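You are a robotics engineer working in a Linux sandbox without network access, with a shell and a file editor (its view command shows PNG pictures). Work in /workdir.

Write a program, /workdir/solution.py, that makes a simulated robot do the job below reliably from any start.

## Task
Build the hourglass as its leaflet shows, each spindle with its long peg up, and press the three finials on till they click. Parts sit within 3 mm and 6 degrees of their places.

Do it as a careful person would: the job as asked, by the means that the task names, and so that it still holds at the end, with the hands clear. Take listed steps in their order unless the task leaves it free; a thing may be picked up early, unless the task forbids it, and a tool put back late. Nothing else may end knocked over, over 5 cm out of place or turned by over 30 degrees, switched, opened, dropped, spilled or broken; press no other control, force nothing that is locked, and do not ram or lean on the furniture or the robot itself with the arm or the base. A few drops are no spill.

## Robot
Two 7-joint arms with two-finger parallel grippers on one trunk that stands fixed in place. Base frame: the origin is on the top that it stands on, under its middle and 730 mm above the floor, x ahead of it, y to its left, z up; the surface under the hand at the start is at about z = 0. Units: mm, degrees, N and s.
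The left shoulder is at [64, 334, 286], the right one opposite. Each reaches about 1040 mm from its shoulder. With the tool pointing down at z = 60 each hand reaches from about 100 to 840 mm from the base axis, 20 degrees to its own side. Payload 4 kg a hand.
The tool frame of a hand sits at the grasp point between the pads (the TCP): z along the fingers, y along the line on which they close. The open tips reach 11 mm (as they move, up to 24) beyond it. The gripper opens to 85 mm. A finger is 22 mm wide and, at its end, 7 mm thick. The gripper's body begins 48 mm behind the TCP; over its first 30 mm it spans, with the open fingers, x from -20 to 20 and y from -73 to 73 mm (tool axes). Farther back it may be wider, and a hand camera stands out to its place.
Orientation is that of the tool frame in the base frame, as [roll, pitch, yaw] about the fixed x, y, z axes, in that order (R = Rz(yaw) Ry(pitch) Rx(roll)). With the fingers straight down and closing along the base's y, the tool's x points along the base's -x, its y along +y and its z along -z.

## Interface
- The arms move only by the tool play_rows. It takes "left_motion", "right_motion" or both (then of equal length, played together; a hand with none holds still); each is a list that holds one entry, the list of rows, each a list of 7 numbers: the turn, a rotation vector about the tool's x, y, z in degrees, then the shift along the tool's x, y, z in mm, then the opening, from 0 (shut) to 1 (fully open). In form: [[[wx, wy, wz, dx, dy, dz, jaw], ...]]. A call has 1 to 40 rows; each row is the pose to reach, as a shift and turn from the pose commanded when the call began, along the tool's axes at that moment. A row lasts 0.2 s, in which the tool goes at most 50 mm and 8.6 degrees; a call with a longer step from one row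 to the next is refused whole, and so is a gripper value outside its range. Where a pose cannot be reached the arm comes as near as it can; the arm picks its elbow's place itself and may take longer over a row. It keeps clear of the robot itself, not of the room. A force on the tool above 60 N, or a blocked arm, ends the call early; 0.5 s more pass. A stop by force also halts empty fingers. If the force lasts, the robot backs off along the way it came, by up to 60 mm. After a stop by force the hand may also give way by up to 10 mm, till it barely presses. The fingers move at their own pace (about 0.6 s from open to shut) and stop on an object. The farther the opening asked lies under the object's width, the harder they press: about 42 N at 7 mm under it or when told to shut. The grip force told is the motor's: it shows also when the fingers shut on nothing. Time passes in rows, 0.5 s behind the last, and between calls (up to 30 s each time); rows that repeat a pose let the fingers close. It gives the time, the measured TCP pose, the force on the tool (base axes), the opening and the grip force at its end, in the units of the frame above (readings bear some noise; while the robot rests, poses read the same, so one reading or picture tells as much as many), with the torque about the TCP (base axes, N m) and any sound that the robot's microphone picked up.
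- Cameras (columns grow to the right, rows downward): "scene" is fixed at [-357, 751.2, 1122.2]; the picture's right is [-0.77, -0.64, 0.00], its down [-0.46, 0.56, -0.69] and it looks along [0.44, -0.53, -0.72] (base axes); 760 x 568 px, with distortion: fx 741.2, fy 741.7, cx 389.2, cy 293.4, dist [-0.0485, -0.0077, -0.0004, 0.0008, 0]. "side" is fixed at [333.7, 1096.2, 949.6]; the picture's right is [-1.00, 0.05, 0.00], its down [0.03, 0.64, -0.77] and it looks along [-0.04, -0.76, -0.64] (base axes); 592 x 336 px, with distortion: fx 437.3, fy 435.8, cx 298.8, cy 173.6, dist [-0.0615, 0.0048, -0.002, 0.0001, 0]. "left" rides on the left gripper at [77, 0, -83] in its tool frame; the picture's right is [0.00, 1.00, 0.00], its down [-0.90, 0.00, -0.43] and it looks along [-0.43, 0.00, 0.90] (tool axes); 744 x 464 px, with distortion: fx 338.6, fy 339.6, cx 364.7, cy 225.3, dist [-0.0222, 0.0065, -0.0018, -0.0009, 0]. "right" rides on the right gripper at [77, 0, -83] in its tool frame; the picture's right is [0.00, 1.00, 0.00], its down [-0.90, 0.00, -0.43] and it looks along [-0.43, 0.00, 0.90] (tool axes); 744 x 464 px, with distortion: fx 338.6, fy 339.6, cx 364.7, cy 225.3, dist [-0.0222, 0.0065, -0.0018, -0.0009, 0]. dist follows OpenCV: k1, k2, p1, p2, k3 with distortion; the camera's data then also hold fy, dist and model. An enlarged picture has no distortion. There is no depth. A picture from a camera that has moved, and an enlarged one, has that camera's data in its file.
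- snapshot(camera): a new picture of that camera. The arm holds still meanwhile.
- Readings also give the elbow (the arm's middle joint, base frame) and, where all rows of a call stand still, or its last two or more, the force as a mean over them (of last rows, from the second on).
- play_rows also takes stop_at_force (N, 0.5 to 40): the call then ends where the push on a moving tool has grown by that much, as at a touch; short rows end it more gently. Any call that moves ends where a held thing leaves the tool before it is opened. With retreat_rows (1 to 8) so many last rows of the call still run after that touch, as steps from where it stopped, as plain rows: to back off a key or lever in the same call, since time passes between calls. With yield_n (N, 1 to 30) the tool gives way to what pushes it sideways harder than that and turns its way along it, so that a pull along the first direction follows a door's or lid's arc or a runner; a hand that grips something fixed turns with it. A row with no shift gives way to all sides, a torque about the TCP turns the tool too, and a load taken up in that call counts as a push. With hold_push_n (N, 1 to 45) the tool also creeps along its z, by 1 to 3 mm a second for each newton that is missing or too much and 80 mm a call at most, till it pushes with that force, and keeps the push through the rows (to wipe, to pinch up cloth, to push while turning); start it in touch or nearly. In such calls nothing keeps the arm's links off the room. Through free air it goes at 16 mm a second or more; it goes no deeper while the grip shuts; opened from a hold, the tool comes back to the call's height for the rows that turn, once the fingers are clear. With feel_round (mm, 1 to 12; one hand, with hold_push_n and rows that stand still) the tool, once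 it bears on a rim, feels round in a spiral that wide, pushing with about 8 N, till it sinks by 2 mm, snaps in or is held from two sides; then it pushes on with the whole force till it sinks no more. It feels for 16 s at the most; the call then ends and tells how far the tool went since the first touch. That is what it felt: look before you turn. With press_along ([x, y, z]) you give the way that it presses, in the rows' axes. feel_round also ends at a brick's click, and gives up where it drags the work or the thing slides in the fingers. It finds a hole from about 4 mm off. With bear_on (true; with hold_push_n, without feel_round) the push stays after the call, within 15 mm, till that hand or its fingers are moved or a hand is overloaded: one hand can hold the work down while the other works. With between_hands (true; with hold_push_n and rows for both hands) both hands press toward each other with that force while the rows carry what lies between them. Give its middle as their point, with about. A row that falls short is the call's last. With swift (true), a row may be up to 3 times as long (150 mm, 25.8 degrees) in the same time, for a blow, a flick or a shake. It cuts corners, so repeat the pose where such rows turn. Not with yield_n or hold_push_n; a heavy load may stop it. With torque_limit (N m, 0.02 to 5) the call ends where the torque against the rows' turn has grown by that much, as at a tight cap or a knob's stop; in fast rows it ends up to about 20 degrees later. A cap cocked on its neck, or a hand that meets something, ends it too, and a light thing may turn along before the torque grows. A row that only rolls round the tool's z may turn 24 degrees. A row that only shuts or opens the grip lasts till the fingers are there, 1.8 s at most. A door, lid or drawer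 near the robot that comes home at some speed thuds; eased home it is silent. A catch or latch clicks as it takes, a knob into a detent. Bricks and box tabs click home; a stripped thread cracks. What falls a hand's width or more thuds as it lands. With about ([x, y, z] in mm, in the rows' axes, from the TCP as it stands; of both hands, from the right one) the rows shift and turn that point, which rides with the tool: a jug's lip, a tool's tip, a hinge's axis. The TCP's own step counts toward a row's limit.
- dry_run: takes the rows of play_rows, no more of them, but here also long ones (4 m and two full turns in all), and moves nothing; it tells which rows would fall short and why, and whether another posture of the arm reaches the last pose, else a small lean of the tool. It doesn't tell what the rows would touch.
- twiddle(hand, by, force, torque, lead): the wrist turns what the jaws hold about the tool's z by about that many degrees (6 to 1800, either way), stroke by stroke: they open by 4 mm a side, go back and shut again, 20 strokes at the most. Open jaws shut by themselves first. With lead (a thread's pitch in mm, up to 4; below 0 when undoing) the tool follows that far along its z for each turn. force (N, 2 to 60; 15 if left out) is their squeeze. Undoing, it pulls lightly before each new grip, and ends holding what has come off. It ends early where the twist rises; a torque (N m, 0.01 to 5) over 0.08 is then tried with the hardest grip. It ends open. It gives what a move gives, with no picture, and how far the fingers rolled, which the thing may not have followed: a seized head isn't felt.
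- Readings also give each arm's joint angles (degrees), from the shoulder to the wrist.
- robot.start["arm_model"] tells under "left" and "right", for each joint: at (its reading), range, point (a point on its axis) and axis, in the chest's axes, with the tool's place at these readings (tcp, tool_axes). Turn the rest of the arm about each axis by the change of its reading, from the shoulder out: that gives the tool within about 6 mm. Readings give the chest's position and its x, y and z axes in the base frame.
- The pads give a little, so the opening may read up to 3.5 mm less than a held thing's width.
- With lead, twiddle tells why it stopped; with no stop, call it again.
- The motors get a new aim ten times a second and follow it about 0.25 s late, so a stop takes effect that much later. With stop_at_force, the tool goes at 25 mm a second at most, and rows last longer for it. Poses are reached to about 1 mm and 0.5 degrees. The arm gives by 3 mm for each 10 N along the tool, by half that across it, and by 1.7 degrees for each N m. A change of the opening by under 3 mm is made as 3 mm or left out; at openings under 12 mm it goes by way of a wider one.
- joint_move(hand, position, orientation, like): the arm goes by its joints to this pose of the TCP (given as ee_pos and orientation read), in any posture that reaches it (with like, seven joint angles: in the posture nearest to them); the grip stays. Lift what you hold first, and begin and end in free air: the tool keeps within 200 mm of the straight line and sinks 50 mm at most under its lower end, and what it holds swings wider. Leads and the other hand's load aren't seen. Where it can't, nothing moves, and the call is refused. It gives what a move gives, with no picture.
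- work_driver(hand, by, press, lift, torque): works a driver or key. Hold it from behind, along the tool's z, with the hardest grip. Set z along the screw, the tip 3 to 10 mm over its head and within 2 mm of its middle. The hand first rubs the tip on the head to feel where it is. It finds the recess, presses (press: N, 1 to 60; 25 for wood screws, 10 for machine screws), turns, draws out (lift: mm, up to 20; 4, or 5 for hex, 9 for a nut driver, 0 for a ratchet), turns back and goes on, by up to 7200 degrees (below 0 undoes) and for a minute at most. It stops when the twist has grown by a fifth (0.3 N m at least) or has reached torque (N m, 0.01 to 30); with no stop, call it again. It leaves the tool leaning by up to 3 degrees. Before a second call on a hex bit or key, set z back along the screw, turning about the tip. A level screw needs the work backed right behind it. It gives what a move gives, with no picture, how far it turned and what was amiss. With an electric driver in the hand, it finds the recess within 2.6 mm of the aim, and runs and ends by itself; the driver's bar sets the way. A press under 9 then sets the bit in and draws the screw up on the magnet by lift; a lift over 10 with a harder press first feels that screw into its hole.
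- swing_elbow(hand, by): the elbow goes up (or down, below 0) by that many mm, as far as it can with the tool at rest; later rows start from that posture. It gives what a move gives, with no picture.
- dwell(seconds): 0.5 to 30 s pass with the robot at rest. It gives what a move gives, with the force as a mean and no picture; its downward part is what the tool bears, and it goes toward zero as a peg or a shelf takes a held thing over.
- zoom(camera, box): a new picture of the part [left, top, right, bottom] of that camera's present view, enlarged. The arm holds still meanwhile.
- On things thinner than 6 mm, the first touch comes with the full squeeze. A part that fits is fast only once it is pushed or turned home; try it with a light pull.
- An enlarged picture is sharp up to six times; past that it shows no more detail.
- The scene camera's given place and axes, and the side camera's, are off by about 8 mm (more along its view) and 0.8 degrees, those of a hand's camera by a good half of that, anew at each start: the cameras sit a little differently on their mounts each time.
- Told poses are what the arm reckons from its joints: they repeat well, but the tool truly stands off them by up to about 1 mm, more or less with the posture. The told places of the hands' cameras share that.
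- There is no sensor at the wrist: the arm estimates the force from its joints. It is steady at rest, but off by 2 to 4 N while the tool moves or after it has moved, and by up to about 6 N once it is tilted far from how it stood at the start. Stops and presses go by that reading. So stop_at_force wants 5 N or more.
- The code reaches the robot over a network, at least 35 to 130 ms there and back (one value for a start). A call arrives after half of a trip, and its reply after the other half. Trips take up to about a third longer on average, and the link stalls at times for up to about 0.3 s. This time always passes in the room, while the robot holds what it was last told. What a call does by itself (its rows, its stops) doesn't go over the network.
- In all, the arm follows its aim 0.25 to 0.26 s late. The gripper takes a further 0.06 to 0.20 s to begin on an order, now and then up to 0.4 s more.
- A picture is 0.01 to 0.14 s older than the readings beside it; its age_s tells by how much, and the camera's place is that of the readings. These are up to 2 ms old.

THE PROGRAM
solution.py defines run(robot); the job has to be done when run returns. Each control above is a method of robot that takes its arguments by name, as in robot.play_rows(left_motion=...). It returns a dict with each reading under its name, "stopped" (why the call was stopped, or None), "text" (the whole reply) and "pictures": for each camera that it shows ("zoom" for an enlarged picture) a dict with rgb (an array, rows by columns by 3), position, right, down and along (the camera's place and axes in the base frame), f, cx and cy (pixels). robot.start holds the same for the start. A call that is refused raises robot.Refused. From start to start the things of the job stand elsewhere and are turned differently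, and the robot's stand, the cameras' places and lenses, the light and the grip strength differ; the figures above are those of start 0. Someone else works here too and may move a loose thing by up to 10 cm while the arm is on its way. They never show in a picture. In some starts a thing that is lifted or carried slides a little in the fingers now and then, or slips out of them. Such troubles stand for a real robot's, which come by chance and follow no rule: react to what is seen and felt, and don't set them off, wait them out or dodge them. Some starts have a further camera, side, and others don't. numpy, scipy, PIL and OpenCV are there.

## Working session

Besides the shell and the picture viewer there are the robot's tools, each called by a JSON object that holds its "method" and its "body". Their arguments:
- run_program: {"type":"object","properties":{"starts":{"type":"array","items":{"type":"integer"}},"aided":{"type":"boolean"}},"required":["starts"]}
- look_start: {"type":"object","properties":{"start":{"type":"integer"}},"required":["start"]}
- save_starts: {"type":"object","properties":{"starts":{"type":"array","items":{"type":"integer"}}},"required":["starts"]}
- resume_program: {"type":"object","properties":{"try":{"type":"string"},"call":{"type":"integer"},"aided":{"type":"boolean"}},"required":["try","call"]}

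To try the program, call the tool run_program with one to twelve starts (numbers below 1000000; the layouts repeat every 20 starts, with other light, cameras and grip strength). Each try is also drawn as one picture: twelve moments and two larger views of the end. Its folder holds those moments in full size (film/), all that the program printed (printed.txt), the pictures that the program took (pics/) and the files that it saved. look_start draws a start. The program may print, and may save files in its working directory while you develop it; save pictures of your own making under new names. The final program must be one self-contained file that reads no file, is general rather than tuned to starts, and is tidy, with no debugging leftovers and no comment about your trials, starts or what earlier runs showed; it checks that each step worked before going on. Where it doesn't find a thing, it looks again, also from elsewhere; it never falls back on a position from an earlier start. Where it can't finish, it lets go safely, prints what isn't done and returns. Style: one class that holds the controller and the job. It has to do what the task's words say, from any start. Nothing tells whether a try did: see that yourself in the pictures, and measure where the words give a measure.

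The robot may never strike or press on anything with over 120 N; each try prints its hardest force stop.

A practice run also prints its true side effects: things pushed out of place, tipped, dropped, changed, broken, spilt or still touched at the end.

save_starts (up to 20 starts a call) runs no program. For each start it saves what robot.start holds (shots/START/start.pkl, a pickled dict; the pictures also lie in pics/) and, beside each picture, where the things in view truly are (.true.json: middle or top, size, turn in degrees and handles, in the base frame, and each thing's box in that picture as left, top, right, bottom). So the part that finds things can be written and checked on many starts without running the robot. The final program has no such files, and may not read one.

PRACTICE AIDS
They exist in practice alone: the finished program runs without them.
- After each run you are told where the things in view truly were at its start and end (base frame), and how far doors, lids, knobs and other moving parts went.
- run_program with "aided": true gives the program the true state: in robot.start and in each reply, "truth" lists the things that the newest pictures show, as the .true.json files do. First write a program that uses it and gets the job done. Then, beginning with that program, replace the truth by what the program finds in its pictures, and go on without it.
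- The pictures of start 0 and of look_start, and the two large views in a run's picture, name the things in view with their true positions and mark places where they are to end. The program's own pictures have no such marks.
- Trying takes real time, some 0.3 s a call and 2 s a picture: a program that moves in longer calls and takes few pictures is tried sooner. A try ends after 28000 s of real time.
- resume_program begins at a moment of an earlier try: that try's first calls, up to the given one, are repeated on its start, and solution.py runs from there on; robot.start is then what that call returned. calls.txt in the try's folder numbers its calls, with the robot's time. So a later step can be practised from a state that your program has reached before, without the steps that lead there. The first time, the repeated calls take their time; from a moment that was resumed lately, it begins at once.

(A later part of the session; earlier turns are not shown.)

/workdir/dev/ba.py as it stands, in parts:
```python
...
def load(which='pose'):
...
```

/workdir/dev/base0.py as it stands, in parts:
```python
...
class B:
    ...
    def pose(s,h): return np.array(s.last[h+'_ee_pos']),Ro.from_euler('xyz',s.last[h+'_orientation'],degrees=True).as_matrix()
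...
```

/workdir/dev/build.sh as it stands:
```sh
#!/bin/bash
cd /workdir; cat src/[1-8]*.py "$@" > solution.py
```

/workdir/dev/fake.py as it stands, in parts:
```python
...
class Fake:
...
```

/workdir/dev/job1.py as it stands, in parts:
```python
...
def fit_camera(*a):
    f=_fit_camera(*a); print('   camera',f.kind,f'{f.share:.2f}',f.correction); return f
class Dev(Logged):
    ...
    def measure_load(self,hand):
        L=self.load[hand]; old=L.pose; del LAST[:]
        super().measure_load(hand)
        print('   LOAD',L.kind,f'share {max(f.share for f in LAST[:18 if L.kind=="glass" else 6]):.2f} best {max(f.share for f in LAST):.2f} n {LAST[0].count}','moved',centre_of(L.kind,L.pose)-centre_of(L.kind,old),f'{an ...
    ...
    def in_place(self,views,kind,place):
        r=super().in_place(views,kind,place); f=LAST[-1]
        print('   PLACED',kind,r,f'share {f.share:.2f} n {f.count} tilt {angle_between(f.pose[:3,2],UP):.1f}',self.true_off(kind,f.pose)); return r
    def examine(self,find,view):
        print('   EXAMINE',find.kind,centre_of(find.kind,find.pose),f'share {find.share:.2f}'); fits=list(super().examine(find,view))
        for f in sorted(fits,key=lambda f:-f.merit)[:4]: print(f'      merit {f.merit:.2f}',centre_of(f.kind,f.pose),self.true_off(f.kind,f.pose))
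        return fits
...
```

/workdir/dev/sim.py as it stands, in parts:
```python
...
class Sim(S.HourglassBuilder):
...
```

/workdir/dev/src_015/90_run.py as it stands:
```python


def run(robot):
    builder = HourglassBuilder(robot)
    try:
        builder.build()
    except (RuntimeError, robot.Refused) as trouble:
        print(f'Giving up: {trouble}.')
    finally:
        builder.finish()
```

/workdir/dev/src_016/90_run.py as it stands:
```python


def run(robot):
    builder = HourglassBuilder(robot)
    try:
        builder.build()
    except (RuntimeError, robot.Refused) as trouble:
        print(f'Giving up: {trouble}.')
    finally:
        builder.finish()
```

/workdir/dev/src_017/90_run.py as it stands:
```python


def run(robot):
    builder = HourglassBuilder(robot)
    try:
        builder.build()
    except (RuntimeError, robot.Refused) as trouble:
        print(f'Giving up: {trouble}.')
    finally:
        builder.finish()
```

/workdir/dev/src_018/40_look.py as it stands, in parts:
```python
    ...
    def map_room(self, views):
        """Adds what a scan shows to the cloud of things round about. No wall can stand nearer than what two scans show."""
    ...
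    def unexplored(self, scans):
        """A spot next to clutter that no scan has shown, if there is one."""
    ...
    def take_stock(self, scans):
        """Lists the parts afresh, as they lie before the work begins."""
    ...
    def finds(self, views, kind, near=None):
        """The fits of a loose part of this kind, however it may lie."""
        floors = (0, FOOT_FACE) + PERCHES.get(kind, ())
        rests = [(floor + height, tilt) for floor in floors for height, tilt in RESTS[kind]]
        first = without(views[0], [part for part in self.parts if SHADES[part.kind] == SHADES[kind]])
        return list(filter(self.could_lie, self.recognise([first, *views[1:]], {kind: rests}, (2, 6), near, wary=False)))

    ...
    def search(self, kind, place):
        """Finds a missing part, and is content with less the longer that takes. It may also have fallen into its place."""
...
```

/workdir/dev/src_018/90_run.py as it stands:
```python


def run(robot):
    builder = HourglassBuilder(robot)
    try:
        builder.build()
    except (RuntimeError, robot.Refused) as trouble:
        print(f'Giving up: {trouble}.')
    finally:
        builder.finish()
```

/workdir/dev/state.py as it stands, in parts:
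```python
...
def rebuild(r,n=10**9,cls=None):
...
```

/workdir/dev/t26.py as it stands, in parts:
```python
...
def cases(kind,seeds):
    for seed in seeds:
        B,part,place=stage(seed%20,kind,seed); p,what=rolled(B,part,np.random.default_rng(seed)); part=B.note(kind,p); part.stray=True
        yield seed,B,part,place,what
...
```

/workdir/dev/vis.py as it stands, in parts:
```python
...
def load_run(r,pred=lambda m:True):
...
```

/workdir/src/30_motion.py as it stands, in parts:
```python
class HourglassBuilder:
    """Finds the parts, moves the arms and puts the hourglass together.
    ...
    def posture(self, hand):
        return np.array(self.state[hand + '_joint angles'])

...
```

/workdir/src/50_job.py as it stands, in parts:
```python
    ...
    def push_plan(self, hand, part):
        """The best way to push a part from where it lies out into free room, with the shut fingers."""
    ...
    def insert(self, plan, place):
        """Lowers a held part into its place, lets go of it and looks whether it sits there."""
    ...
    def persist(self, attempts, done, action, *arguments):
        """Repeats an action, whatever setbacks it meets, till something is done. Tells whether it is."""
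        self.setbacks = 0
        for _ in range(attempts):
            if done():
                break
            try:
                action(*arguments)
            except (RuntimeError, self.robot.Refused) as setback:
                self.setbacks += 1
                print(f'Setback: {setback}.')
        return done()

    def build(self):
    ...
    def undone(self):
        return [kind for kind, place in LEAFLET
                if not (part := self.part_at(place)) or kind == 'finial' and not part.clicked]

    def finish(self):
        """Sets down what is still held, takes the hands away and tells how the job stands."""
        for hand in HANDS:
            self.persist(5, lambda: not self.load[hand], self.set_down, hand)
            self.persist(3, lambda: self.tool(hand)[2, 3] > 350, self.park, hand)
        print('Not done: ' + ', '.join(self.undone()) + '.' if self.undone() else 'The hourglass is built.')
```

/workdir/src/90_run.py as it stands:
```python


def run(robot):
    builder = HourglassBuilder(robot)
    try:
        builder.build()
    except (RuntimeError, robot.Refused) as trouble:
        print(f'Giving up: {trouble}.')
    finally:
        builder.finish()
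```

```bash
cd /workdir; ls runs | tail -4; grep -v -E "^  #[0-9]+ j[lr] " runs/020_start53/log.txt | cut -c1-190 | head -170
```

```text
018_start58
018_start59
018_start60
020_start53
left [ 1.34 -4.4   2.1  -0.29  0.37  0.25]
right [ 4.13  1.59  2.88 -0.48  0.41 -0.12]
   noted spindle 1 [486.94 118.87  21.  ] off [ 98.3 231.3 -79. ] yaw 80.6 tilt 90.0/0
   noted spindle 2 [476.11 169.53  21.  ] off [ 87.5 281.9 -79. ] yaw 80.7 tilt 90.0/0
   noted spindle 3 [496.09  69.77  21.  ] off [107.5 182.1 -79. ] yaw 80.6 tilt 90.0/0
   noted foot 4 [ 354.06 -125.62   11.19] off [0.1 0.4 0.2] yaw 0.2 tilt 0.0/0
   noted spindle 5 [ 346.37 -169.97   92.18] off [ 1.4  0.  -0.3] tilt 0.0/0
   noted spindle 6 [319.43 -96.83  92.17] off [ 0.4  0.2 -0.3] tilt 0.0/0
   noted spindle 7 [ 396.24 -110.07   92.22] off [ 0.2  0.9 -0.3] tilt 0.0/0
   noted top 8 [ 353.96 -125.64  170.19] off [1.  0.4 0.2] yaw 0.2 tilt 0.0/0
   noted glass 9 [ 354.01 -125.63   94.19] off [1.  0.4 0.2] tilt 0.0/0
   noted seat 10 [ 354.05 -125.62   24.19] off [1.1 0.4 0.2] tilt 0.0/0
   noted finial 11 [249.25 260.86  12.5 ] off [ 1.2  2.9 -0.5] tilt 0.0/0
   noted finial 12 [201.42 -97.09  12.5 ] off [ 0.4  0.9 -0.5] tilt 0.0/0
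> push_clear finial 12
> park right
  #5 pl t727 201.3 -126.0 86.6 F 1.4 -0.2 0.5 w 0.0 (1s)
  #6 pl t728 201.2 -125.7 57.1 F 0.6 -0.2 0.0 w 0.0 (1s)
  #7 pl t729 201.3 -125.7 57.0 F 0.6 -0.1 0.0 w 0.0 (1s)
  #8 pl t732 202.0 -126.4 26.2 F 0.3 -0.3 0.5 w 0.0 (2s)
   lowered, left [ 0.58 -0.46 -0.57]
  #9 pl t737 200.7 -25.5 27.0 F 0.4 -1.2 0.1 w 0.0 (6s)
  #10 pl t739 201.0 -25.8 87.4 F 0.8 -0.6 -0.3 w 0.0 (1s)
> fetch finial
> search finial
> park left
> park right
  #15 pr t751 292.5 -193.2 352.0 F -1.8 0.3 0.8 w 85.0 (1s)
  #17 pr t753 247.2 -193.4 358.2 F -1.2 0.9 -0.5 w 85.0 (1s)
  #19 pr t754 249.0 -238.9 359.9 F -1.1 0.7 -0.7 w 85.0 (1s)
   HOSTS finial share 0.72 n 2065 moved [-0.87 -0.51  0.26] -0.5 off [-0.8 -0.1  0.4] yaw -0.3 tilt 0.0/0
   PLACED finial False share 0.29 n 460 tilt 0.9 off [120.3 -93.  180.4] tilt 0.9/0
   EXAMINE finial [199.77  -4.57  13.56] share 0.74
  #22 pr t773 210.2 -64.8 291.6 F 0.7 0.1 0.3 w 85.0 (1s)
  #25 pr t783 248.2 -31.4 222.3 F -2.7 1.1 -0.1 w 85.0 (1s)
      merit 0.75 [199.11  -2.79  11.54] off [ 1.1  0.2 -1.5] tilt 0.1/0
      merit 0.75 [199.11  -2.79  11.58] off [ 1.1  0.2 -1.4] tilt 0.1/0
      merit 0.75 [199.11  -2.8   11.56] off [ 1.1  0.2 -1.4] tilt 0.1/0
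      merit 0.71 [199.06  -2.85  10.98] off [ 1.1  0.1 -2. ] tilt 4.3/0
   noted finial 13 [199.11  -2.79  12.5 ] off [ 1.1  0.2 -0.5] tilt 0.0/0
> fetch finial
> take right finial 13
  #29 pr t801 198.7 -2.8 101.3 F -1.6 0.7 1.2 w 39.2 (1s)
   PART finial shares 0.75 0.57 0.58 moved [-46.83 100.48   0.  ] off [ 0.3  0.7 -0.5] tilt 0.0/0
Setback: things have shifted since the move was planned.
> fetch finial
> take right finial 13
  #32 pr t806 152.5 97.8 101.0 F -2.9 1.0 0.8 w 39.2 (1s)
   PART finial shares 0.57 0.57 moved [-0.48  1.09  0.  ] off [-0.2  1.8 -0.5] tilt 0.0/0
  #34 pr t807 151.7 98.4 100.8 F -1.9 0.2 0.9 w 39.2 (1s)
  #35 pr t810 151.1 98.6 51.6 F -1.2 0.0 1.4 w 39.2 (2s)
  #36 pr t810 151.9 99.4 50.8 F -1.8 0.5 1.4 w 39.2 (1s)
  #37 pr t813 152.4 98.7 25.9 F -1.5 0.4 -0.1 w 39.2 (2s)
   lowered, left [ 0.6  -0.08 -0.18]
  #38 pr t815 152.3 98.8 26.1 F -0.5 -0.1 1.3 w 22.0 (3s)
  #39 pr t816 152.3 99.2 81.6 F -3.3 1.4 -1.6 w 22.0 (3s)
> insert right
Setback: the finial has slipped out of the right hand.
> fetch finial
> search finial
> park left
> park right
  #45 pl t833 275.7 184.3 353.8 F -0.3 -1.7 -1.3 w 85.0 (2s)
  #47 pl t835 297.5 145.4 356.3 F -0.1 -0.8 -2.0 w 85.0 (1s)
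  #49 pl t836 337.4 168.2 356.9 F -1.0 -1.8 -2.3 w 85.0 (1s)
   HOSTS finial share 0.70 n 3935 moved [-0.49 -0.58 -0.26] -0.4 off [-0.4 -0.2 -0.1] yaw -0.2 tilt 0.1/0
   PLACED finial False share 0.26 n 398 tilt 1.7 off [120.7 -93.9 175.9] tilt 1.7/0
   EXAMINE finial [222.12  32.69   9.79] share 0.74
  #52 pl t863 241.4 -19.9 219.4 F 0.5 -1.7 -0.9 w 85.0 (1s)
  #56 pl t870 316.3 84.7 114.5 F -1.4 -2.4 -3.2 w 85.0 (1s)
      merit 0.78 [198.95  -2.92  12.42] off [ 0.9  0.1 -0.6] tilt 0.1/0
      merit 0.78 [198.95  -2.93  12.42] off [ 0.9  0.1 -0.6] tilt 0.1/0
      merit 0.74 [198.97  -2.85  12.51] off [ 1.   0.2 -0.5] tilt 3.9/0
      merit 0.74 [198.96  -2.85  12.5 ] off [ 1.   0.2 -0.5] tilt 3.9/0
   noted finial 14 [198.95  -2.92  12.5 ] off [ 0.9  0.1 -0.5] tilt 0.0/0
> fetch finial
> take right finial 14
> park left
  #61 pr t909 198.8 -3.4 100.6 F -0.6 0.6 1.2 w 39.9 (1s)
   PART finial shares 0.58 0.27 0.58 moved [-1.55  0.62  0.  ] off [-0.6  0.7 -0.5] tilt 0.0/0
  #63 pr t911 197.6 -1.6 101.9 F 0.4 0.5 -0.6 w 39.9 (2s)
  #64 pr t914 197.1 -2.4 50.4 F -0.1 0.4 2.4 w 39.9 (3s)
  #65 pr t914 197.1 -2.5 51.5 F -0.9 0.8 1.4 w 39.9 (1s)
  #66 pr t917 198.1 -2.2 25.8 F -1.7 1.7 1.3 w 39.9 (3s)
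   lowered, left [ 0.7   0.1  -0.28]
  #67 pr t919 198.1 -2.1 25.8 F -2.7 1.6 1.3 w 21.7 (2s)
  #68 pr t920 198.0 -2.3 81.7 F -2.2 0.2 -0.5 w 21.7 (2s)
> insert right
  #71 pr t925 323.9 -111.9 239.1 F -1.1 2.7 -0.2 w 21.3 (2s)
   LOAD finial share 0.81 best 0.81 n 154 moved [-0.44 -0.33 -0.03] 0.1 off [-0.5  1.2 -0.2] tilt 0.2/0
   HOSTS finial share 0.66 n 755 moved [-0.51  0.56 -0.27] -0.8 off [-0.5  0.9 -0.1] yaw -0.5 tilt 0.1/0
  #74 pr t929 318.9 -96.2 218.4 F -2.3 0.7 -0.9 w 21.3 (4s)
  #75 pr t930 319.5 -95.6 218.5 F -2.1 0.4 -0.5 w 21.3 (1s)
  #76 pr t932 320.1 -94.9 204.6 F -1.3 0.0 1.7 w 21.3 (5s) stopped in row 7 (right hand): the force on the tool changed by as much as was asked; the commanded pose now l
   lowered, left [0.52 0.94 0.95]
  #77 pr t933 320.8 -94.4 203.2 F -2.3 0.8 14.6 w 21.3 (7s) heard: snap
  #78 pr t934 320.5 -94.5 203.2 F -2.2 1.0 8.2 w 21.3 (3s)
  #79 pr t936 320.4 -94.6 203.3 F -1.4 1.5 1.1 w 33.6 (5s)
  #80 pr t938 319.9 -95.4 276.1 F -0.5 0.5 0.5 w 33.6 (2s)
> fetch finial
> take right finial 11
  #82 pr t942 249.3 260.4 100.6 F -1.3 0.9 0.4 w 39.5 (1s)
   PART finial shares 0.60 0.60 moved [-2.37 -1.97  0.  ] off [-1.1  0.9 -0.5] tilt 0.0/0
  #84 pr t944 246.6 260.3 102.2 F -2.2 -0.7 1.1 w 39.5 (2s)
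  #85 pr t947 246.8 258.4 50.6 F -3.5 0.9 0.9 w 39.5 (3s)
  #86 pr t948 246.9 258.4 50.6 F -3.5 0.9 0.7 w 39.5 (1s)
  #87 pr t950 247.0 258.9 26.4 F -1.2 0.0 1.2 w 39.5 (3s)
   lowered, left [0.13 0.01 0.32]
  #88 pr t952 246.9 259.0 26.3 F -1.1 0.2 1.0 w 21.7 (3s)
  #89 pr t953 247.3 258.8 81.2 F -2.0 1.2 0.1 w 21.7 (3s)
> insert right
  #92 pr t965 344.2 -154.3 239.3 F 0.4 1.6 1.8 w 21.7 (1s)
   LOAD finial share 0.81 best 0.81 n 153 moved [-0.23 -0.33  0.73] 0.3 off [ 0.5  0.  -1.2] tilt 0.4/0
   HOSTS finial share 0.68 n 647 moved [ 0.03 -1.25  0.09] 0.3 off [-0.4 -0.3  0. ] yaw -0.2 tilt 0.0/0
  #95 pr t969 345.1 -170.9 219.8 F -1.7 0.7 0.2 w 21.7 (4s)
  #96 pr t970 345.1 -170.7 220.1 F -1.8 0.6 0.2 w 21.7 (1s)
  #97 pr t972 346.3 -171.1 205.3 F -1.8 1.2 2.1 w 21.7 (7s) stopped in row 8 (right hand): the force on the tool changed by as much as was asked; the commanded pose now l
   lowered, left [ 0.91 -0.25  0.27]
  #98 pr t974 347.8 -170.1 203.9 F -1.3 1.4 14.2 w 21.3 (6s)
  #99 pr t975 346.6 -170.9 202.0 F -3.5 1.4 24.5 w 21.3 (8s)
  #100 pr t976 345.8 -171.6 202.3 F -2.2 2.3 10.8 w 21.3 (4s)
  #101 pr t978 345.8 -171.6 202.4 F -2.5 1.4 0.0 w 33.6 (5s)
  #102 pr t980 345.3 -171.8 272.9 F -1.5 -1.7 1.1 w 33.6 (1s)
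   HOSTS finial share 0.70 n 587 moved [0.42 0.39 0.1 ] 0.0 off [0.  0.1 0.1] yaw -0.2 tilt 0.0/0
   PLACED finial True share 0.85 n 163 tilt 0.4 off [ 0.3  0.5 -0.5] tilt 0.4/0
> press_home finial 11
  #105 pr t984 345.6 -170.3 271.9 F -2.0 0.3 -0.1 w 0.0 (1s)
  #106 pr t986 345.7 -170.6 241.5 F -3.2 0.9 2.3 w 0.0 (2s)
  #107 pr t987 345.5 -170.6 241.6 F -2.5 0.7 3.4 w 0.0 (1s)
  #108 pr t989 346.6 -170.9 228.6 F -2.0 0.1 2.8 w 0.0 (5s) stopped in row 7 (right hand): the force on the tool changed by as much as was asked; the commanded pose now l
   lowered, left [ 0.94 -0.28  1.83]
  #109 pr t991 347.1 -170.6 228.2 F -3.1 0.2 14.6 w 0.0 (6s)
  #110 pr t992 347.7 -169.5 226.8 F -4.2 -0.4 24.4 w 0.0 (5s) heard: snap
  #111 pr t994 345.4 -171.3 275.9 F -1.7 1.5 0.5 w 0.0 (3s)
> fetch finial
> search finial
> park left
> park right
  #115 pl t1005 352.9 128.0 354.1 F 0.0 -1.0 -1.4 w 85.0 (1s)
  #117 pl t1007 375.1 89.4 359.9 F -0.2 -1.2 -1.2 w 85.0 (1s)
  #119 pl t1008 413.6 113.9 364.9 F -0.1 -0.8 -1.6 w 85.0 (1s)
   HOSTS finial share 0.67 n 3222 moved [ 0.16  0.33 -0.08] -0.3 off [-0.3  0.1 -0.1] yaw -0.5 tilt 0.1/0
   PLACED finial False share 0.32 n 400 tilt 2.7 off [51.2 59.5 -2.8] tilt 2.7/0
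   EXAMINE finial [225.5   35.25  10.75] share 0.76
  #122 pl t1038 296.3 35.7 215.8 F -0.4 -1.9 -1.4 w 85.0 (1s)
  #125 pl t1044 147.6 8.7 284.0 F 1.8 -0.7 0.0 w 85.0 (1s)
      merit 0.78 [225.48  35.32  10.33] off [ 0.5  0.3 -0.7] tilt 95.9/96
      merit 0.78 [225.47  35.32  10.34] off [ 0.5  0.3 -0.7] tilt 95.9/96
      merit 0.78 [225.47  35.32  10.34] off [ 0.5  0.3 -0.7] tilt 95.9/96
      merit 0.78 [225.47  35.32  10.35] off [ 0.5  0.3 -0.7] tilt 95.9/96
   noted finial 15 [225.48  35.32  10.69] off [ 0.5  0.3 -0.3] tilt 96.0/96
> fetch finial
> take left finial 15
  #128 pl t1066 226.3 33.4 102.0 F 0.9 -1.2 -2.0 w 39.5 (1s)
   PART finial shares 0.78 0.43 0.45 0.38 0.35 0.78 moved [0.29 0.8  0.  ] off [ 0.7  1.1 -0.3] tilt 96.0/96
  #130 pl t1069 226.7 34.8 102.0 F 1.4 -0.7 -0.6 w 39.5 (2s)
  #131 pl t1072 226.0 33.5 51.4 F 1.2 -0.3 -1.0 w 39.5 (2s)
  #132 pl t1072 226.7 34.3 51.2 F 0.4 -1.7 -0.6 w 39.5 (1s)
  #133 pl t1075 226.6 34.4 27.1 F 1.2 -1.5 -0.8 w 39.5 (2s)
   lowered, left [0.16 0.14 0.32]
  #134 pl t1077 226.7 34.4 27.4 F 1.2 -1.5 -0.3 w 22.0 (2s)
  #135 pl t1078 226.2 34.1 82.9 F 0.5 -1.1 -1.3 w 22.0 (2s)
> set_down left
   LOAD finial share 0.93 best 0.93 n 159 moved [-0.37  0.22  0.76] 0.2 off [ 0.5  0.7 -1. ] tilt 96.5/97
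  #138 pl t1086 277.7 58.6 43.0 F 1.4 0.1 0.9 w 22.0 (4s)
  #139 pl t1087 278.1 58.1 42.8 F 1.1 0.1 -1.0 w 22.0 (1s)
  #140 pl t1089 278.4 58.8 27.1 F 0.8 0.6 7.9 w 22.0 (2s)
   lowered, left [ 0.29  0.14 -1.03]
  #141 pl t1090 278.5 58.8 27.1 F 1.5 -0.2 3.7 w 22.0 (1s)
  #142 pl t1091 278.5 58.8 26.2 F 1.0 -0.8 0.0 w 37.4 (1s)
```

```bash
cd /workdir; sed -n 283,325p runs/018_start55/log.txt | grep -v -E "^  #[0-9]+ j[lr] " | cut -c1-170; echo; sed -n 250,285p runs/018_start31/log.txt | grep -v -E "^  #[0-9]+ j[lr] " | cut -c1-170; cat dev/summ.py
```

```text
  #271 pl t607 504.0 -67.1 204.6 F -0.3 -1.2 0.7 w 17.7 (1s)
   LOAD spindle share 0.79 best 0.79 n 603 moved [ 0.06  0.45 -0.6 ] 0.4 off [ 0.4 -0.6 -0.1] tilt 0.5/0
   HOSTS spindle share 0.39 n 228 moved [-0.42 -1.12 -0.46] 0.9 off [-0.7 -0.6 -0. ] yaw 1.0 tilt 0.0/0
> find_assembly 
> park left
> park right
  #282 pr t632 330.7 80.7 248.3 F -0.9 -1.0 -2.3 w 85.2 (2s)
  #284 pr t633 310.7 107.3 218.6 F -0.5 1.2 0.0 w 85.2 (3s)
  #286 pr t635 273.7 82.2 221.3 F 0.1 0.8 -0.6 w 85.2 (2s)
  #289 pr t659 262.3 65.1 290.3 F 0.1 0.6 -1.0 w 85.2 (2s)
  #291 pr t660 279.7 25.3 304.6 F 0.2 1.2 -0.8 w 85.2 (2s)
  #293 pr t662 301.9 48.1 336.7 F -1.2 0.6 -0.6 w 85.2 (2s)
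Setback: the foot had to be looked for.
> insert left
> park right
  #301 pl t689 501.7 -67.9 202.7 F 0.3 -0.1 -0.8 w 17.7 (2s)
   LOAD spindle share 0.76 best 0.76 n 586 moved [-0.13 -0.12 -0.07] 0.2 off [0.5 0.1 0.1] tilt 0.1/0
   HOSTS spindle share 0.48 n 246 moved [0.78 0.18 0.04] 0.6 off [-0.2 -0.2  0. ] yaw 0.3 tilt 0.0/0
  #304 pl t693 499.3 -42.3 183.5 F -0.2 -1.5 -0.6 w 17.7 (4s)
  #305 pl t694 499.2 -42.5 183.9 F 0.0 -0.6 0.2 w 17.7 (1s)
  #306 pl t696 500.0 -44.1 167.2 F -2.0 0.9 9.1 w 17.7 (5s)
   lowered, left [ 0.82 -1.31  0.07]
  #307 pl t696 499.8 -44.1 167.2 F -1.3 0.5 6.3 w 17.7 (2s)
  #308 pl t698 499.7 -44.2 167.2 F -0.5 0.1 0.5 w 29.6 (4s)
  #309 pl t700 499.3 -43.1 238.6 F 0.7 0.0 -1.5 w 29.6 (3s)
   HOSTS spindle share 0.55 n 158 moved [-0.09 -0.37 -0.01] -0.0 off [-0.3 -0.5  0. ] yaw 0.3 tilt 0.0/0

  #251 pr t560 676.3 35.3 203.0 F 0.3 2.4 1.0 w 17.7 (2s)
   LOAD spindle share 0.65 best 0.65 n 640 moved [ 0.07 -0.42  0.9 ] 0.3 off [ 1.5 -1.1 -0.3] tilt 0.4/0
   HOSTS spindle share 0.24 n 153 moved [ 1.73  0.45 -0.13] -0.1 off [ 2.5 -0.9  0. ] yaw -0.0 tilt 0.0/0
> find_assembly 
> park left
> park right
  #260 pl t579 544.3 281.3 284.0 F -2.2 0.8 2.3 w 85.1 (2s)
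  #262 pl t581 567.1 310.3 257.5 F -1.0 1.3 2.7 w 85.1 (2s)
  #264 pl t582 528.0 331.7 249.6 F -0.1 -0.1 1.6 w 85.1 (1s)
Setback: the foot had to be looked for.
> insert right
  #271 pr t612 675.2 37.5 204.0 F 1.0 2.0 1.3 w 17.7 (1s)
   LOAD spindle share 0.65 best 0.65 n 642 moved [-0.19 -0.03  0.32] 0.1 off [ 1.4 -0.8 -0.5] tilt 0.2/0
   HOSTS spindle share 0.22 n 151 moved [ 0.5  -0.39  0.02] 0.7 off [1.4 0.4 0. ] yaw 0.5 tilt 0.0/0
  #274 pr t625 650.9 40.3 183.6 F 1.0 2.0 1.4 w 17.7 (3s)
  #275 pr t626 650.2 40.4 183.7 F 1.1 2.2 0.7 w 17.7 (1s)
  #276 pr t628 651.5 41.0 167.7 F -1.0 0.8 8.5 w 17.7 (5s)
   lowered, left [ 0.99  0.31 -0.28]
  #277 pr t629 651.1 40.9 167.7 F 0.0 1.2 6.8 w 17.7 (2s)
  #278 pr t631 651.3 40.9 167.7 F 0.3 2.2 1.2 w 29.7 (5s)
  #279 pr t632 650.3 40.9 239.0 F 1.0 1.5 -0.1 w 29.7 (2s)
   HOSTS spindle share 0.44 n 130 moved [ 1.82 -1.28  0.15] 0.0 off [ 1.7 -0.5  0.1] yaw -0.2 tilt 0.0/0
   PLACED spindle True share 0.51 n 583 tilt 0.5 off [ 2.3 -1.  -1.5] tilt 0.5/0
> fetch spindle
import pickle,json,glob
import numpy as np
for i in range(20):
    s=pickle.load(open(f'shots/{i}/start.pkl','rb'))
    print('==',i,list(s['pictures']),s['left_ee_pos'],s['right_ee_pos'],s['left_orientation'],s['right_orientation'],s['chest position'],s['pictures']['scene']['position'],s['pictures']['scene']['rgb'].shape,s['pictures']['left']['rgb'].shape, s['pictures']['left']['f'])
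    seen={}
    for f in glob.glob(f'shots/{i}/pics/*.true.json'):
        for t in json.load(open(f))['things']:
            seen[(t['name'],tuple(t['centre']))]=t
    for k in sorted(seen):
        t=seen[k]; print('   ',t['name'],t['centre'],t['size'],t['yaw'],t['tilt'], [x for x in t if x not in('name','centre','size','yaw','tilt','box','foot_top_z')])
```

```bash
cd /workdir; python - <<'E'
import glob,re,numpy as np,collections
D=collections.defaultdict(list)
for f in sorted(glob.glob('runs/01[6-8]_*/log.txt')):
    for l in open(f):
        m=re.match(r'   PLACED (\w+) (\w+) share ([\d.]+) n (\d+) tilt ([\d.]+) (.*)',l)
        if m:
            off=re.search(r'\[(.*?)\]',m[6]); true=off and np.linalg.norm(np.array(off[1].split(),float))<6
            D[m[1],m[2],bool(true)].append(float(m[3]))
for k in sorted(D): v=np.sort(D[k]); print(k,len(v),v[:6],v[-4:])
E
grep -h "camera " runs/01[6-8]_*/log.txt | awk '{print $2,$3}' | sort | awk '{a[$1]=a[$1]" "$2} END{for(k in a) print k, substr(a[k],1,300)}'; grep -c "feel\|felt" runs/01[6-8]_*/log.txt | awk -F: '$2>0'; grep -h "press_home" runs/01[6-8]_*/log.txt | wc -l
```

```text
('finial', 'False', False) 20 [0. 0. 0. 0. 0. 0.] [0.22 0.24 0.3  0.35]
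('finial', 'True', True) 27 [0.76 0.77 0.79 0.81 0.81 0.82] [0.88 0.88 0.89 0.92]
('glass', 'False', False) 6 [0.   0.   0.23 0.25 0.28 0.3 ] [0.23 0.25 0.28 0.3 ]
('glass', 'True', True) 35 [0.46 0.49 0.52 0.53 0.53 0.54] [0.65 0.66 0.67 0.7 ]
('seat', 'False', False) 9 [0.   0.   0.   0.   0.35 0.38] [0.38 0.4  0.4  0.41]
('seat', 'True', True) 35 [0.76 0.77 0.77 0.77 0.78 0.78] [0.86 0.86 0.88 0.88]
('spindle', 'False', False) 3 [0.   0.   0.17] [0.   0.   0.17]
('spindle', 'True', True) 105 [0.51 0.56 0.58 0.62 0.63 0.63] [0.8  0.81 0.82 0.82]
('top', 'False', False) 8 [0.   0.   0.   0.   0.   0.14] [0.   0.14 0.26 0.26]
('top', 'True', True) 35 [0.7  0.71 0.71 0.71 0.72 0.72] [0.81 0.81 0.81 0.82]
spindle  0.23 0.29 0.69 0.71 0.71 0.74 0.74 0.74 0.77 0.77 0.77 0.79 0.81 0.82 0.83 0.83 0.84 0.84 0.84 0.86 0.86 0.86 0.86 0.87 0.87 0.87
foot  0.48 0.48 0.49 0.49 0.53 0.53 0.53 0.53 0.53 0.54 0.55 0.56 0.56 0.56 0.56 0.58 0.59 0.60 0.60 0.64 0.65 0.66 0.66 0.66 0.69 0.69 0.70 0.70 0.70 0.70 0.71 0.71 0.71 0.72 0.72 0.72 0.72 0.73 0.73 0.73 0.74 0.74 0.74 0.74 0.74 0.74 0.75 0.75 0.75 0.76 0.76 0.77 0.79
top  0.47 0.50 0.50 0.50 0.50 0.51 0.51 0.52 0.52 0.53 0.53 0.53 0.53 0.54 0.54 0.54 0.54 0.54 0.54 0.54 0.54 0.54 0.56 0.56 0.57 0.57 0.57 0.57 0.57 0.58 0.59 0.59 0.62 0.67 0.69 0.70 0.70 0.71 0.72 0.72 0.72 0.72 0.73 0.73 0.74 0.74 0.74 0.75 0.76 0.76 0.77 0.78 0.81
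27
```

```bash
cd /workdir; python - <<'E'
import sys; sys.path.insert(0,'/workdir/dev'); from ed import *
sub('50','''            except (RuntimeError, self.robot.Refused) as setback:''','''            except (RuntimeError, ValueError, self.robot.Refused) as setback:''')
sub('90','''    except (RuntimeError, robot.Refused) as trouble:''','''    except (RuntimeError, ValueError, robot.Refused) as trouble:''')
E
dev/build.sh src/90_run.py; wc -l solution.py; awk 'length>120' solution.py | wc -l; awk 'length>126 {print FNR": "length": "$0}' solution.py; python - <<'E'
import ast,re,collections
src=open('/workdir/solution.py').read(); t=ast.parse(src)
names=[n.name for n in ast.walk(t) if isinstance(n,(ast.FunctionDef,ast.ClassDef))]
for n in t.body:
    if isinstance(n,ast.Assign):
        names+=[x.id for tg in n.targets for x in ast.walk(tg) if isinstance(x,ast.Name)]
    if isinstance(n,(ast.Import,ast.ImportFrom)): names+=[a.asname or a.name for a in n.names]
print('used once:',[n for n in names if len(re.findall(r'\b'+n+r'\b',src))<2])
attrs=collections.Counter(n.attr for n in ast.walk(t) if isinstance(n,ast.Attribute) and isinstance(n.ctx,ast.Load))
print('attrs never read:',{n.attr for n in ast.walk(t) if isinstance(n,ast.Attribute) and isinstance(n.ctx,ast.Store) and not attrs[n.attr]})
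for f in ast.walk(t):
    if isinstance(f,ast.FunctionDef):
        loads={n.id for n in ast.walk(f) if isinstance(n,ast.Name) and isinstance(n.ctx,ast.Load)}
        st={n.id for n in ast.walk(f) if isinstance(n,ast.Name) and isinstance(n.ctx,ast.Store)}|{a.arg for a in f.args.args}
        if u:=st-loads-{'_','self'}: print(f.name,'unused',u)
print('no docstring:',[f.name for f in ast.walk(t) if isinstance(f,ast.FunctionDef) and not ast.get_docstring(f) and len(f.body)>3])
E
```

```text
1686 solution.py
51
318: 129:     'foot': [(0, 4), (56.3, 4.2), (59.1, 5.9), *np.add(MOULDING, [0, FOOT_FACE]), (20.1, 22), (19.1, 21), (19.1, 17.1), (0, 17)],
370: 133:     return np.concatenate([turn([[0, 0, angle] for angle in range(0, 360, 15)]) @ [radius, 0, height] for radius, height in corners])
389: 130:     return surface_of(shape)[2][np.clip(4 * z + 400.5, 0, 999).astype(int), np.minimum(4 * np.hypot(x, y) + 0.5, 259).astype(int)]
744: 128:         part = SimpleNamespace(kind=kind, name=f'{kind} {next(self.serial)}', pose=pose, place=None, stray=False, clicked=False)
795: 130:         return [block('table', [-2000, -2000, -100], [2000, 2000, self.ground])] + self.trunk() + parts + self.cradle + self.bumps
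914: 129:             for via in sorted(vias[gaps(vias) > margin + 5], key=lambda via: length(start, via, goal))[:25] if len(vias) else []:
1089: 128:             if near is not None and np.linalg.norm(centre - near) > 140 or wary and self.behind_clutter(views[0], kind, centre):
1258: 133:             pose, slack = (at_rest(kind, guess.pose, 3), (5, 5, 0.3, 0.1, 0.1, 5)) if resting else (guess.pose, (5, 5, 5, 10, 10, 5))
1275: 134:                 if sum(overlapping(find, earlier) for earlier in examined) <= number // 4 and all(fit.merit < enough for fit in fits):
1372: 129:         pose = part.pose if upright or part.kind == 'top' else aligned(part.kind, part.pose, pose_of(rotation=turn([0, -90, 0])))
1394: 134:             aside = 25 * outward if load.kind == 'spindle' else -tool[:3, 0] * [1, 1, 0] * {'top': 45, 'finial': 15}.get(load.kind, 0)
1447: 129:             for quarter, tilt in itertools.product((90, 270, 0, 180), (0, 20, -20, 40, -40)) if room.min() > room[0] - 2 else []:
1509: 134:         for spot in sorted(spots, key=lambda spot: 3 * spot[2] + abs(spot[1]) + abs(spot[0] - 350) + np.linalg.norm(spot - foot) / 2):
1516: 130:                     strokes = [[shifted(pose_of(pose[:3, 3], axes_from(pose[:3, 2], np.cross(across, pose[:3, 2]) * way)) @ grasp,
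used once: ['yaw_of', 'run', '__init__']
attrs never read: set()
stereo_points unused {'score'}
blobs_in unused {'count'}
no docstring: ['part_balls', '__init__', 'take']
```

```bash
cd /workdir; awk 'length>120 && length<=126 {print FNR": "length": "$0}' solution.py; cat dev/ed.py
```

```text
37: 122:     'seat': (38, 14.5, 10, 6.5), 'glass': (53.5, 112, 18, 0), 'spindle': (17.5, 62, 10, -70), 'top': (27.5, 25, 10, 18.5),
55: 124: SILL_DEPTH, SILL_LOW, SILL_HIGH = 80, 390, 475  # how far a window sill may stand out from a wall, and between which heights
56: 126: STATIONS = np.c_[[450, 400, 100, 130, 130, 550, 380, 80, 300], [50, 450, 600, 180, -150, -300, -550, -650, -900], np.zeros(9)]
312: 123:            (5.2, 41.5), (5.7, 43.7), (7.3, 45.3), (8.3, 47), (8.3, 48.6), (7.5, 50.2), (6, 51.6), (8.9, 53.7), (8.9, 69.8),
359: 123:         rotation = axes_from(turn([0, 0, np.degrees(np.arctan2(axis[1], axis[0]))]) @ turn([0, tilt, 0]) @ UP, pose[:3, 0])
362: 124:         if abs(step[2]) < 3.5 * leeway and angle_between(axis, rotation[:, 2]) < 250 * leeway / max(2 * radius, high - low):
414: 126:     points, across, outward = np.r_[points, corners[shown]], np.r_[across, square[shown]], np.r_[across, unit(outward[shown])]
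445: 121:     return np.concatenate([pixels, np.ones_like(pixels[..., :1])], -1) @ (view.pose[:3, :3] @ np.linalg.inv(view.lens)).T
528: 124:                 rows, columns = np.nonzero(labels[top:top + height, left:left + width] == label) + np.array([[top], [left]])
594: 125:     shapes = [(shape, pose @ place) for kind, pose in bodies for shape, place in [(kind, np.eye(4))] + DETAILS.get(kind, [])]
622: 121:     suits = (here >= before) * (here > after) * here ** 2 / (here ** 2 + faint ** 2) * np.exp(-(places / reach) ** 2 / 2)
634: 124:     return np.hstack([sign * np.c_[across @ axes[:3, :3], np.radians(np.cross(points - axes[:3, 3], across)) @ axes[:3, :3]]
646: 123:     return change + spread * np.linalg.solve(weighted @ effects * spread + np.eye(12), weighted @ misses - change / spread)
668: 125:     return SimpleNamespace(pose=nudge(frame, change[:6]) @ pose, correction=change[6:], count=len(found), share=found.mean())
679: 121:     """The fit of a camera's correction to views of a part on the table, given the pose that each view alone suggests."""
712: 122:         self.mount = {hand: np.linalg.inv(self.tool(hand)) @ camera_pose(robot.start['pictures'][hand]) for hand in HANDS}
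800: 123:         return np.min(gaps + [self.distance_to_walls(spots)] + ([self.clutter.query(spots)[0]] if self.clutter else []), 0)
864: 121:             gaps = self.clearance(hand, track[batch].reshape(-1, 7), opening, load, touch, other).reshape(len(batch), -1)
875: 121:         """Stacks of postures to go round by: straight above the way, then ever farther off it and off the ways found."""
965: 122:         spots = list(itertools.product((150, 240, 330, 440), side * np.array([100, 200, 300, 430, 580]), (400, 520, 640)))
1007: 125:         for pose, pace in ((shifted(goal, UP * above), 5), (shifted(goal, UP * above), 5), (shifted(goal, -UP * beyond), 3)):
1053: 121:         """Brings a camera to look down at a target, away from earlier eyes, with room for some steps in its own axes."""
1054: 122:         ways = [turn([0, 0, bearing]) @ turn([0, lean, 0]) @ UP for lean in (10, 25, 42) for bearing in range(0, 360, 45)]
1057: 125:         costs += 100 * ~self.in_sight(eyes, target) + sum(60 * (np.linalg.norm(eyes - eye, axis=1) < 200) for eye in earlier)
1093: 125:                                       and angle_between(place[:3, 2], pose[:3, 2]) < 25 for other, place, earlier in rivals):
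1115: 121:         """Draws the hands back. Until more is seen, the arms keep to the room that they take up, high over the table."""
1127: 123:         """Adds what a scan shows to the cloud of things round about. No wall can stand nearer than what two scans show."""
1134: 121:         indoors = keep & (points[:, 2] < SILL_LOW) & (np.linalg.norm(points[:, :2] - views[1].pose[:2, 3], axis=1) < 800)
1165: 123:         return spots[cKDTree(spots).query_ball_point(spots, 150, return_length=True).argmax()] if len(spots) > 60 else None
1238: 121:         borne = any(np.linalg.norm((centre_of(fit.kind, fit.pose) - part.pose[:3, 3])[:2]) < 80 for part in self.built())
1246: 121:         return list(filter(self.could_lie, self.recognise([first, *views[1:]], {kind: rests}, (2, 6), near, wary=False)))
1249: 124:         """Looks at a find from further sides, if a camera gets there. Gives the fits to all the views, with their merit."""
1267: 123:         """Finds a missing part, and is content with less the longer that takes. It may also have fallen into its place."""
1323: 124:             fits = (fit_part(views, load.kind, pose, slack, reach=reach, frame=pads) for pose in poses for reach in reaches)
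1380: 125:         touch = ['table', 'cradle', part.name] + [other.name for other in self.built() if other.kind in DISCS and floor > 10]
1413: 122:         """The plan to take one of these parts, with the hand and the grasp that lead best to its place, and that part."""
1508: 126:         spots = [np.array(spot, float) for spot in itertools.product((250, 330, 410), range(-240, 241, 120), (130, 230, 330))]
def sub(f,a,b):
    f=f if '/' in f else __import__('glob').glob(f'/workdir/src/{f}*.py')[0]
    s=open(f).read(); assert s.count(a)==1,(f,s.count(a),a); open(f,'w').write(s.replace(a,b))
def between(f,a,b,new):
    f=f if '/' in f else __import__('glob').glob(f'/workdir/src/{f}*.py')[0]
    s=open(f).read(); i=s.index(a); j=s.index(b,i+1) if b else len(s); open(f,'w').write(s[:i]+new+s[j:])
```

```bash
cd /workdir; cp -r src dev/src_020; export OMP_NUM_THREADS=1; cat > dev/reg.py <<'E'
# regression: prints fingerprints of planning and vision
import sys; sys.path[:0]=['.','dev']
from t26 import *
import hashlib
def fp(x): return hashlib.md5(np.round(np.array(x,float),2).tobytes()).hexdigest()[:8]
if sys.argv[1]=='plan':
    for seed in (3,6,11):
        B=Sim(seed%20,seed,.3,.2)
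        with contextlib.redirect_stdout(io.StringIO()): B.build(); u=B.undone(); B.finish()
        print(seed,u,B.robot.n,fp([B.posture(h) for h in S.HANDS]),fp([p.pose for p in B.parts]),len(B.events))
    for seed,B,part,place,what in cases('finial',[77]):
        B.setbacks=7; print([(p:=B.push_plan(h,part)) and fp(p.track) for h in S.HANDS])
else:
    r='018_start53'; meta=pickle.load(open('runs/'+r+'/meta.pkl','rb')); k=next(i for i,m in enumerate(meta) if m['tag']!='')
    V=load_run('runs/'+r,lambda m:m['n']<=meta[11]['n']); B=S.HourglassBuilder(Fake(S,53)); scans=[V[i:i+3] for i in range(0,len(V)-2,3)]
    for vs in scans: B.map_room(vs)
    B.take_stock(scans); print(fp(B.cloud),fp(B.walls),fp([p.pose for p in B.parts]),len(B.parts),B.unexplored(scans))
    V=load_run('runs/'+r,lambda m:m['tag']=='search'); B=rebuild(r,V[0].m['n']); F=B.finds(V[:3],'finial'); it=iter(V[3:5])
    B.watch=lambda *a,**k:SimpleNamespace(hand='right'); B.view=lambda *a:next(it)
    print(fp([f.pose for f in F]),fp([f.merit for f in B.examine(F[0],V[:3])]),B.in_place(V[:3],*S.LEAFLET[5]))
    for r in ('018_start53','018_start55'):
        for v in load_run('runs/'+r,lambda m:m['tag']=='insert' and m['load'])[::4]:
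            B=rebuild(r,v.m['n']); h=v.hand; B.view=lambda *a:v; B.load[h]=SimpleNamespace(kind=v.m['load'][0],pose=v.m['load'][1]); B.measure_load(h); print(fp(B.load[h].pose),end=' ')
    V=load_run('runs/018_start55',lambda m:m['tag']=='calibrate')[:8]; views=V[1::2]; 
    for kind in ('foot','top','spindle'):
        P=[min((p for k,p,b in v.m['parts'] if k==kind),key=lambda p:np.linalg.norm(p[:2,3]-v.pose[:2,3])) for v in views]; print(fp(S.fit_camera(views,kind,P).correction),end=' ')
E
dev/build.sh; python dev/reg.py plan > /tmp/p0.txt 2>&1 & python dev/reg.py vis > /tmp/v0.txt 2>&1; wait; cat /tmp/p0.txt /tmp/v0.txt
```

```text
3 [] 214 92abaea8 6be1eec4 5
6 [] 166 8522af04 ded650e1 7
11 [] 186 1de83278 ba66be77 7
['dff71505', '4ebc603c']
1fccf87a 06afea05 11165ab5 10 [640. 520. 200.]
7182beaf 761a8608 True
76a1e188 a811cc9b 2a39179a b5ab3cfb 74208584 adb57825 13d7ad08 548bd287 38cbbf52 0bc6af93 47d48411 
```

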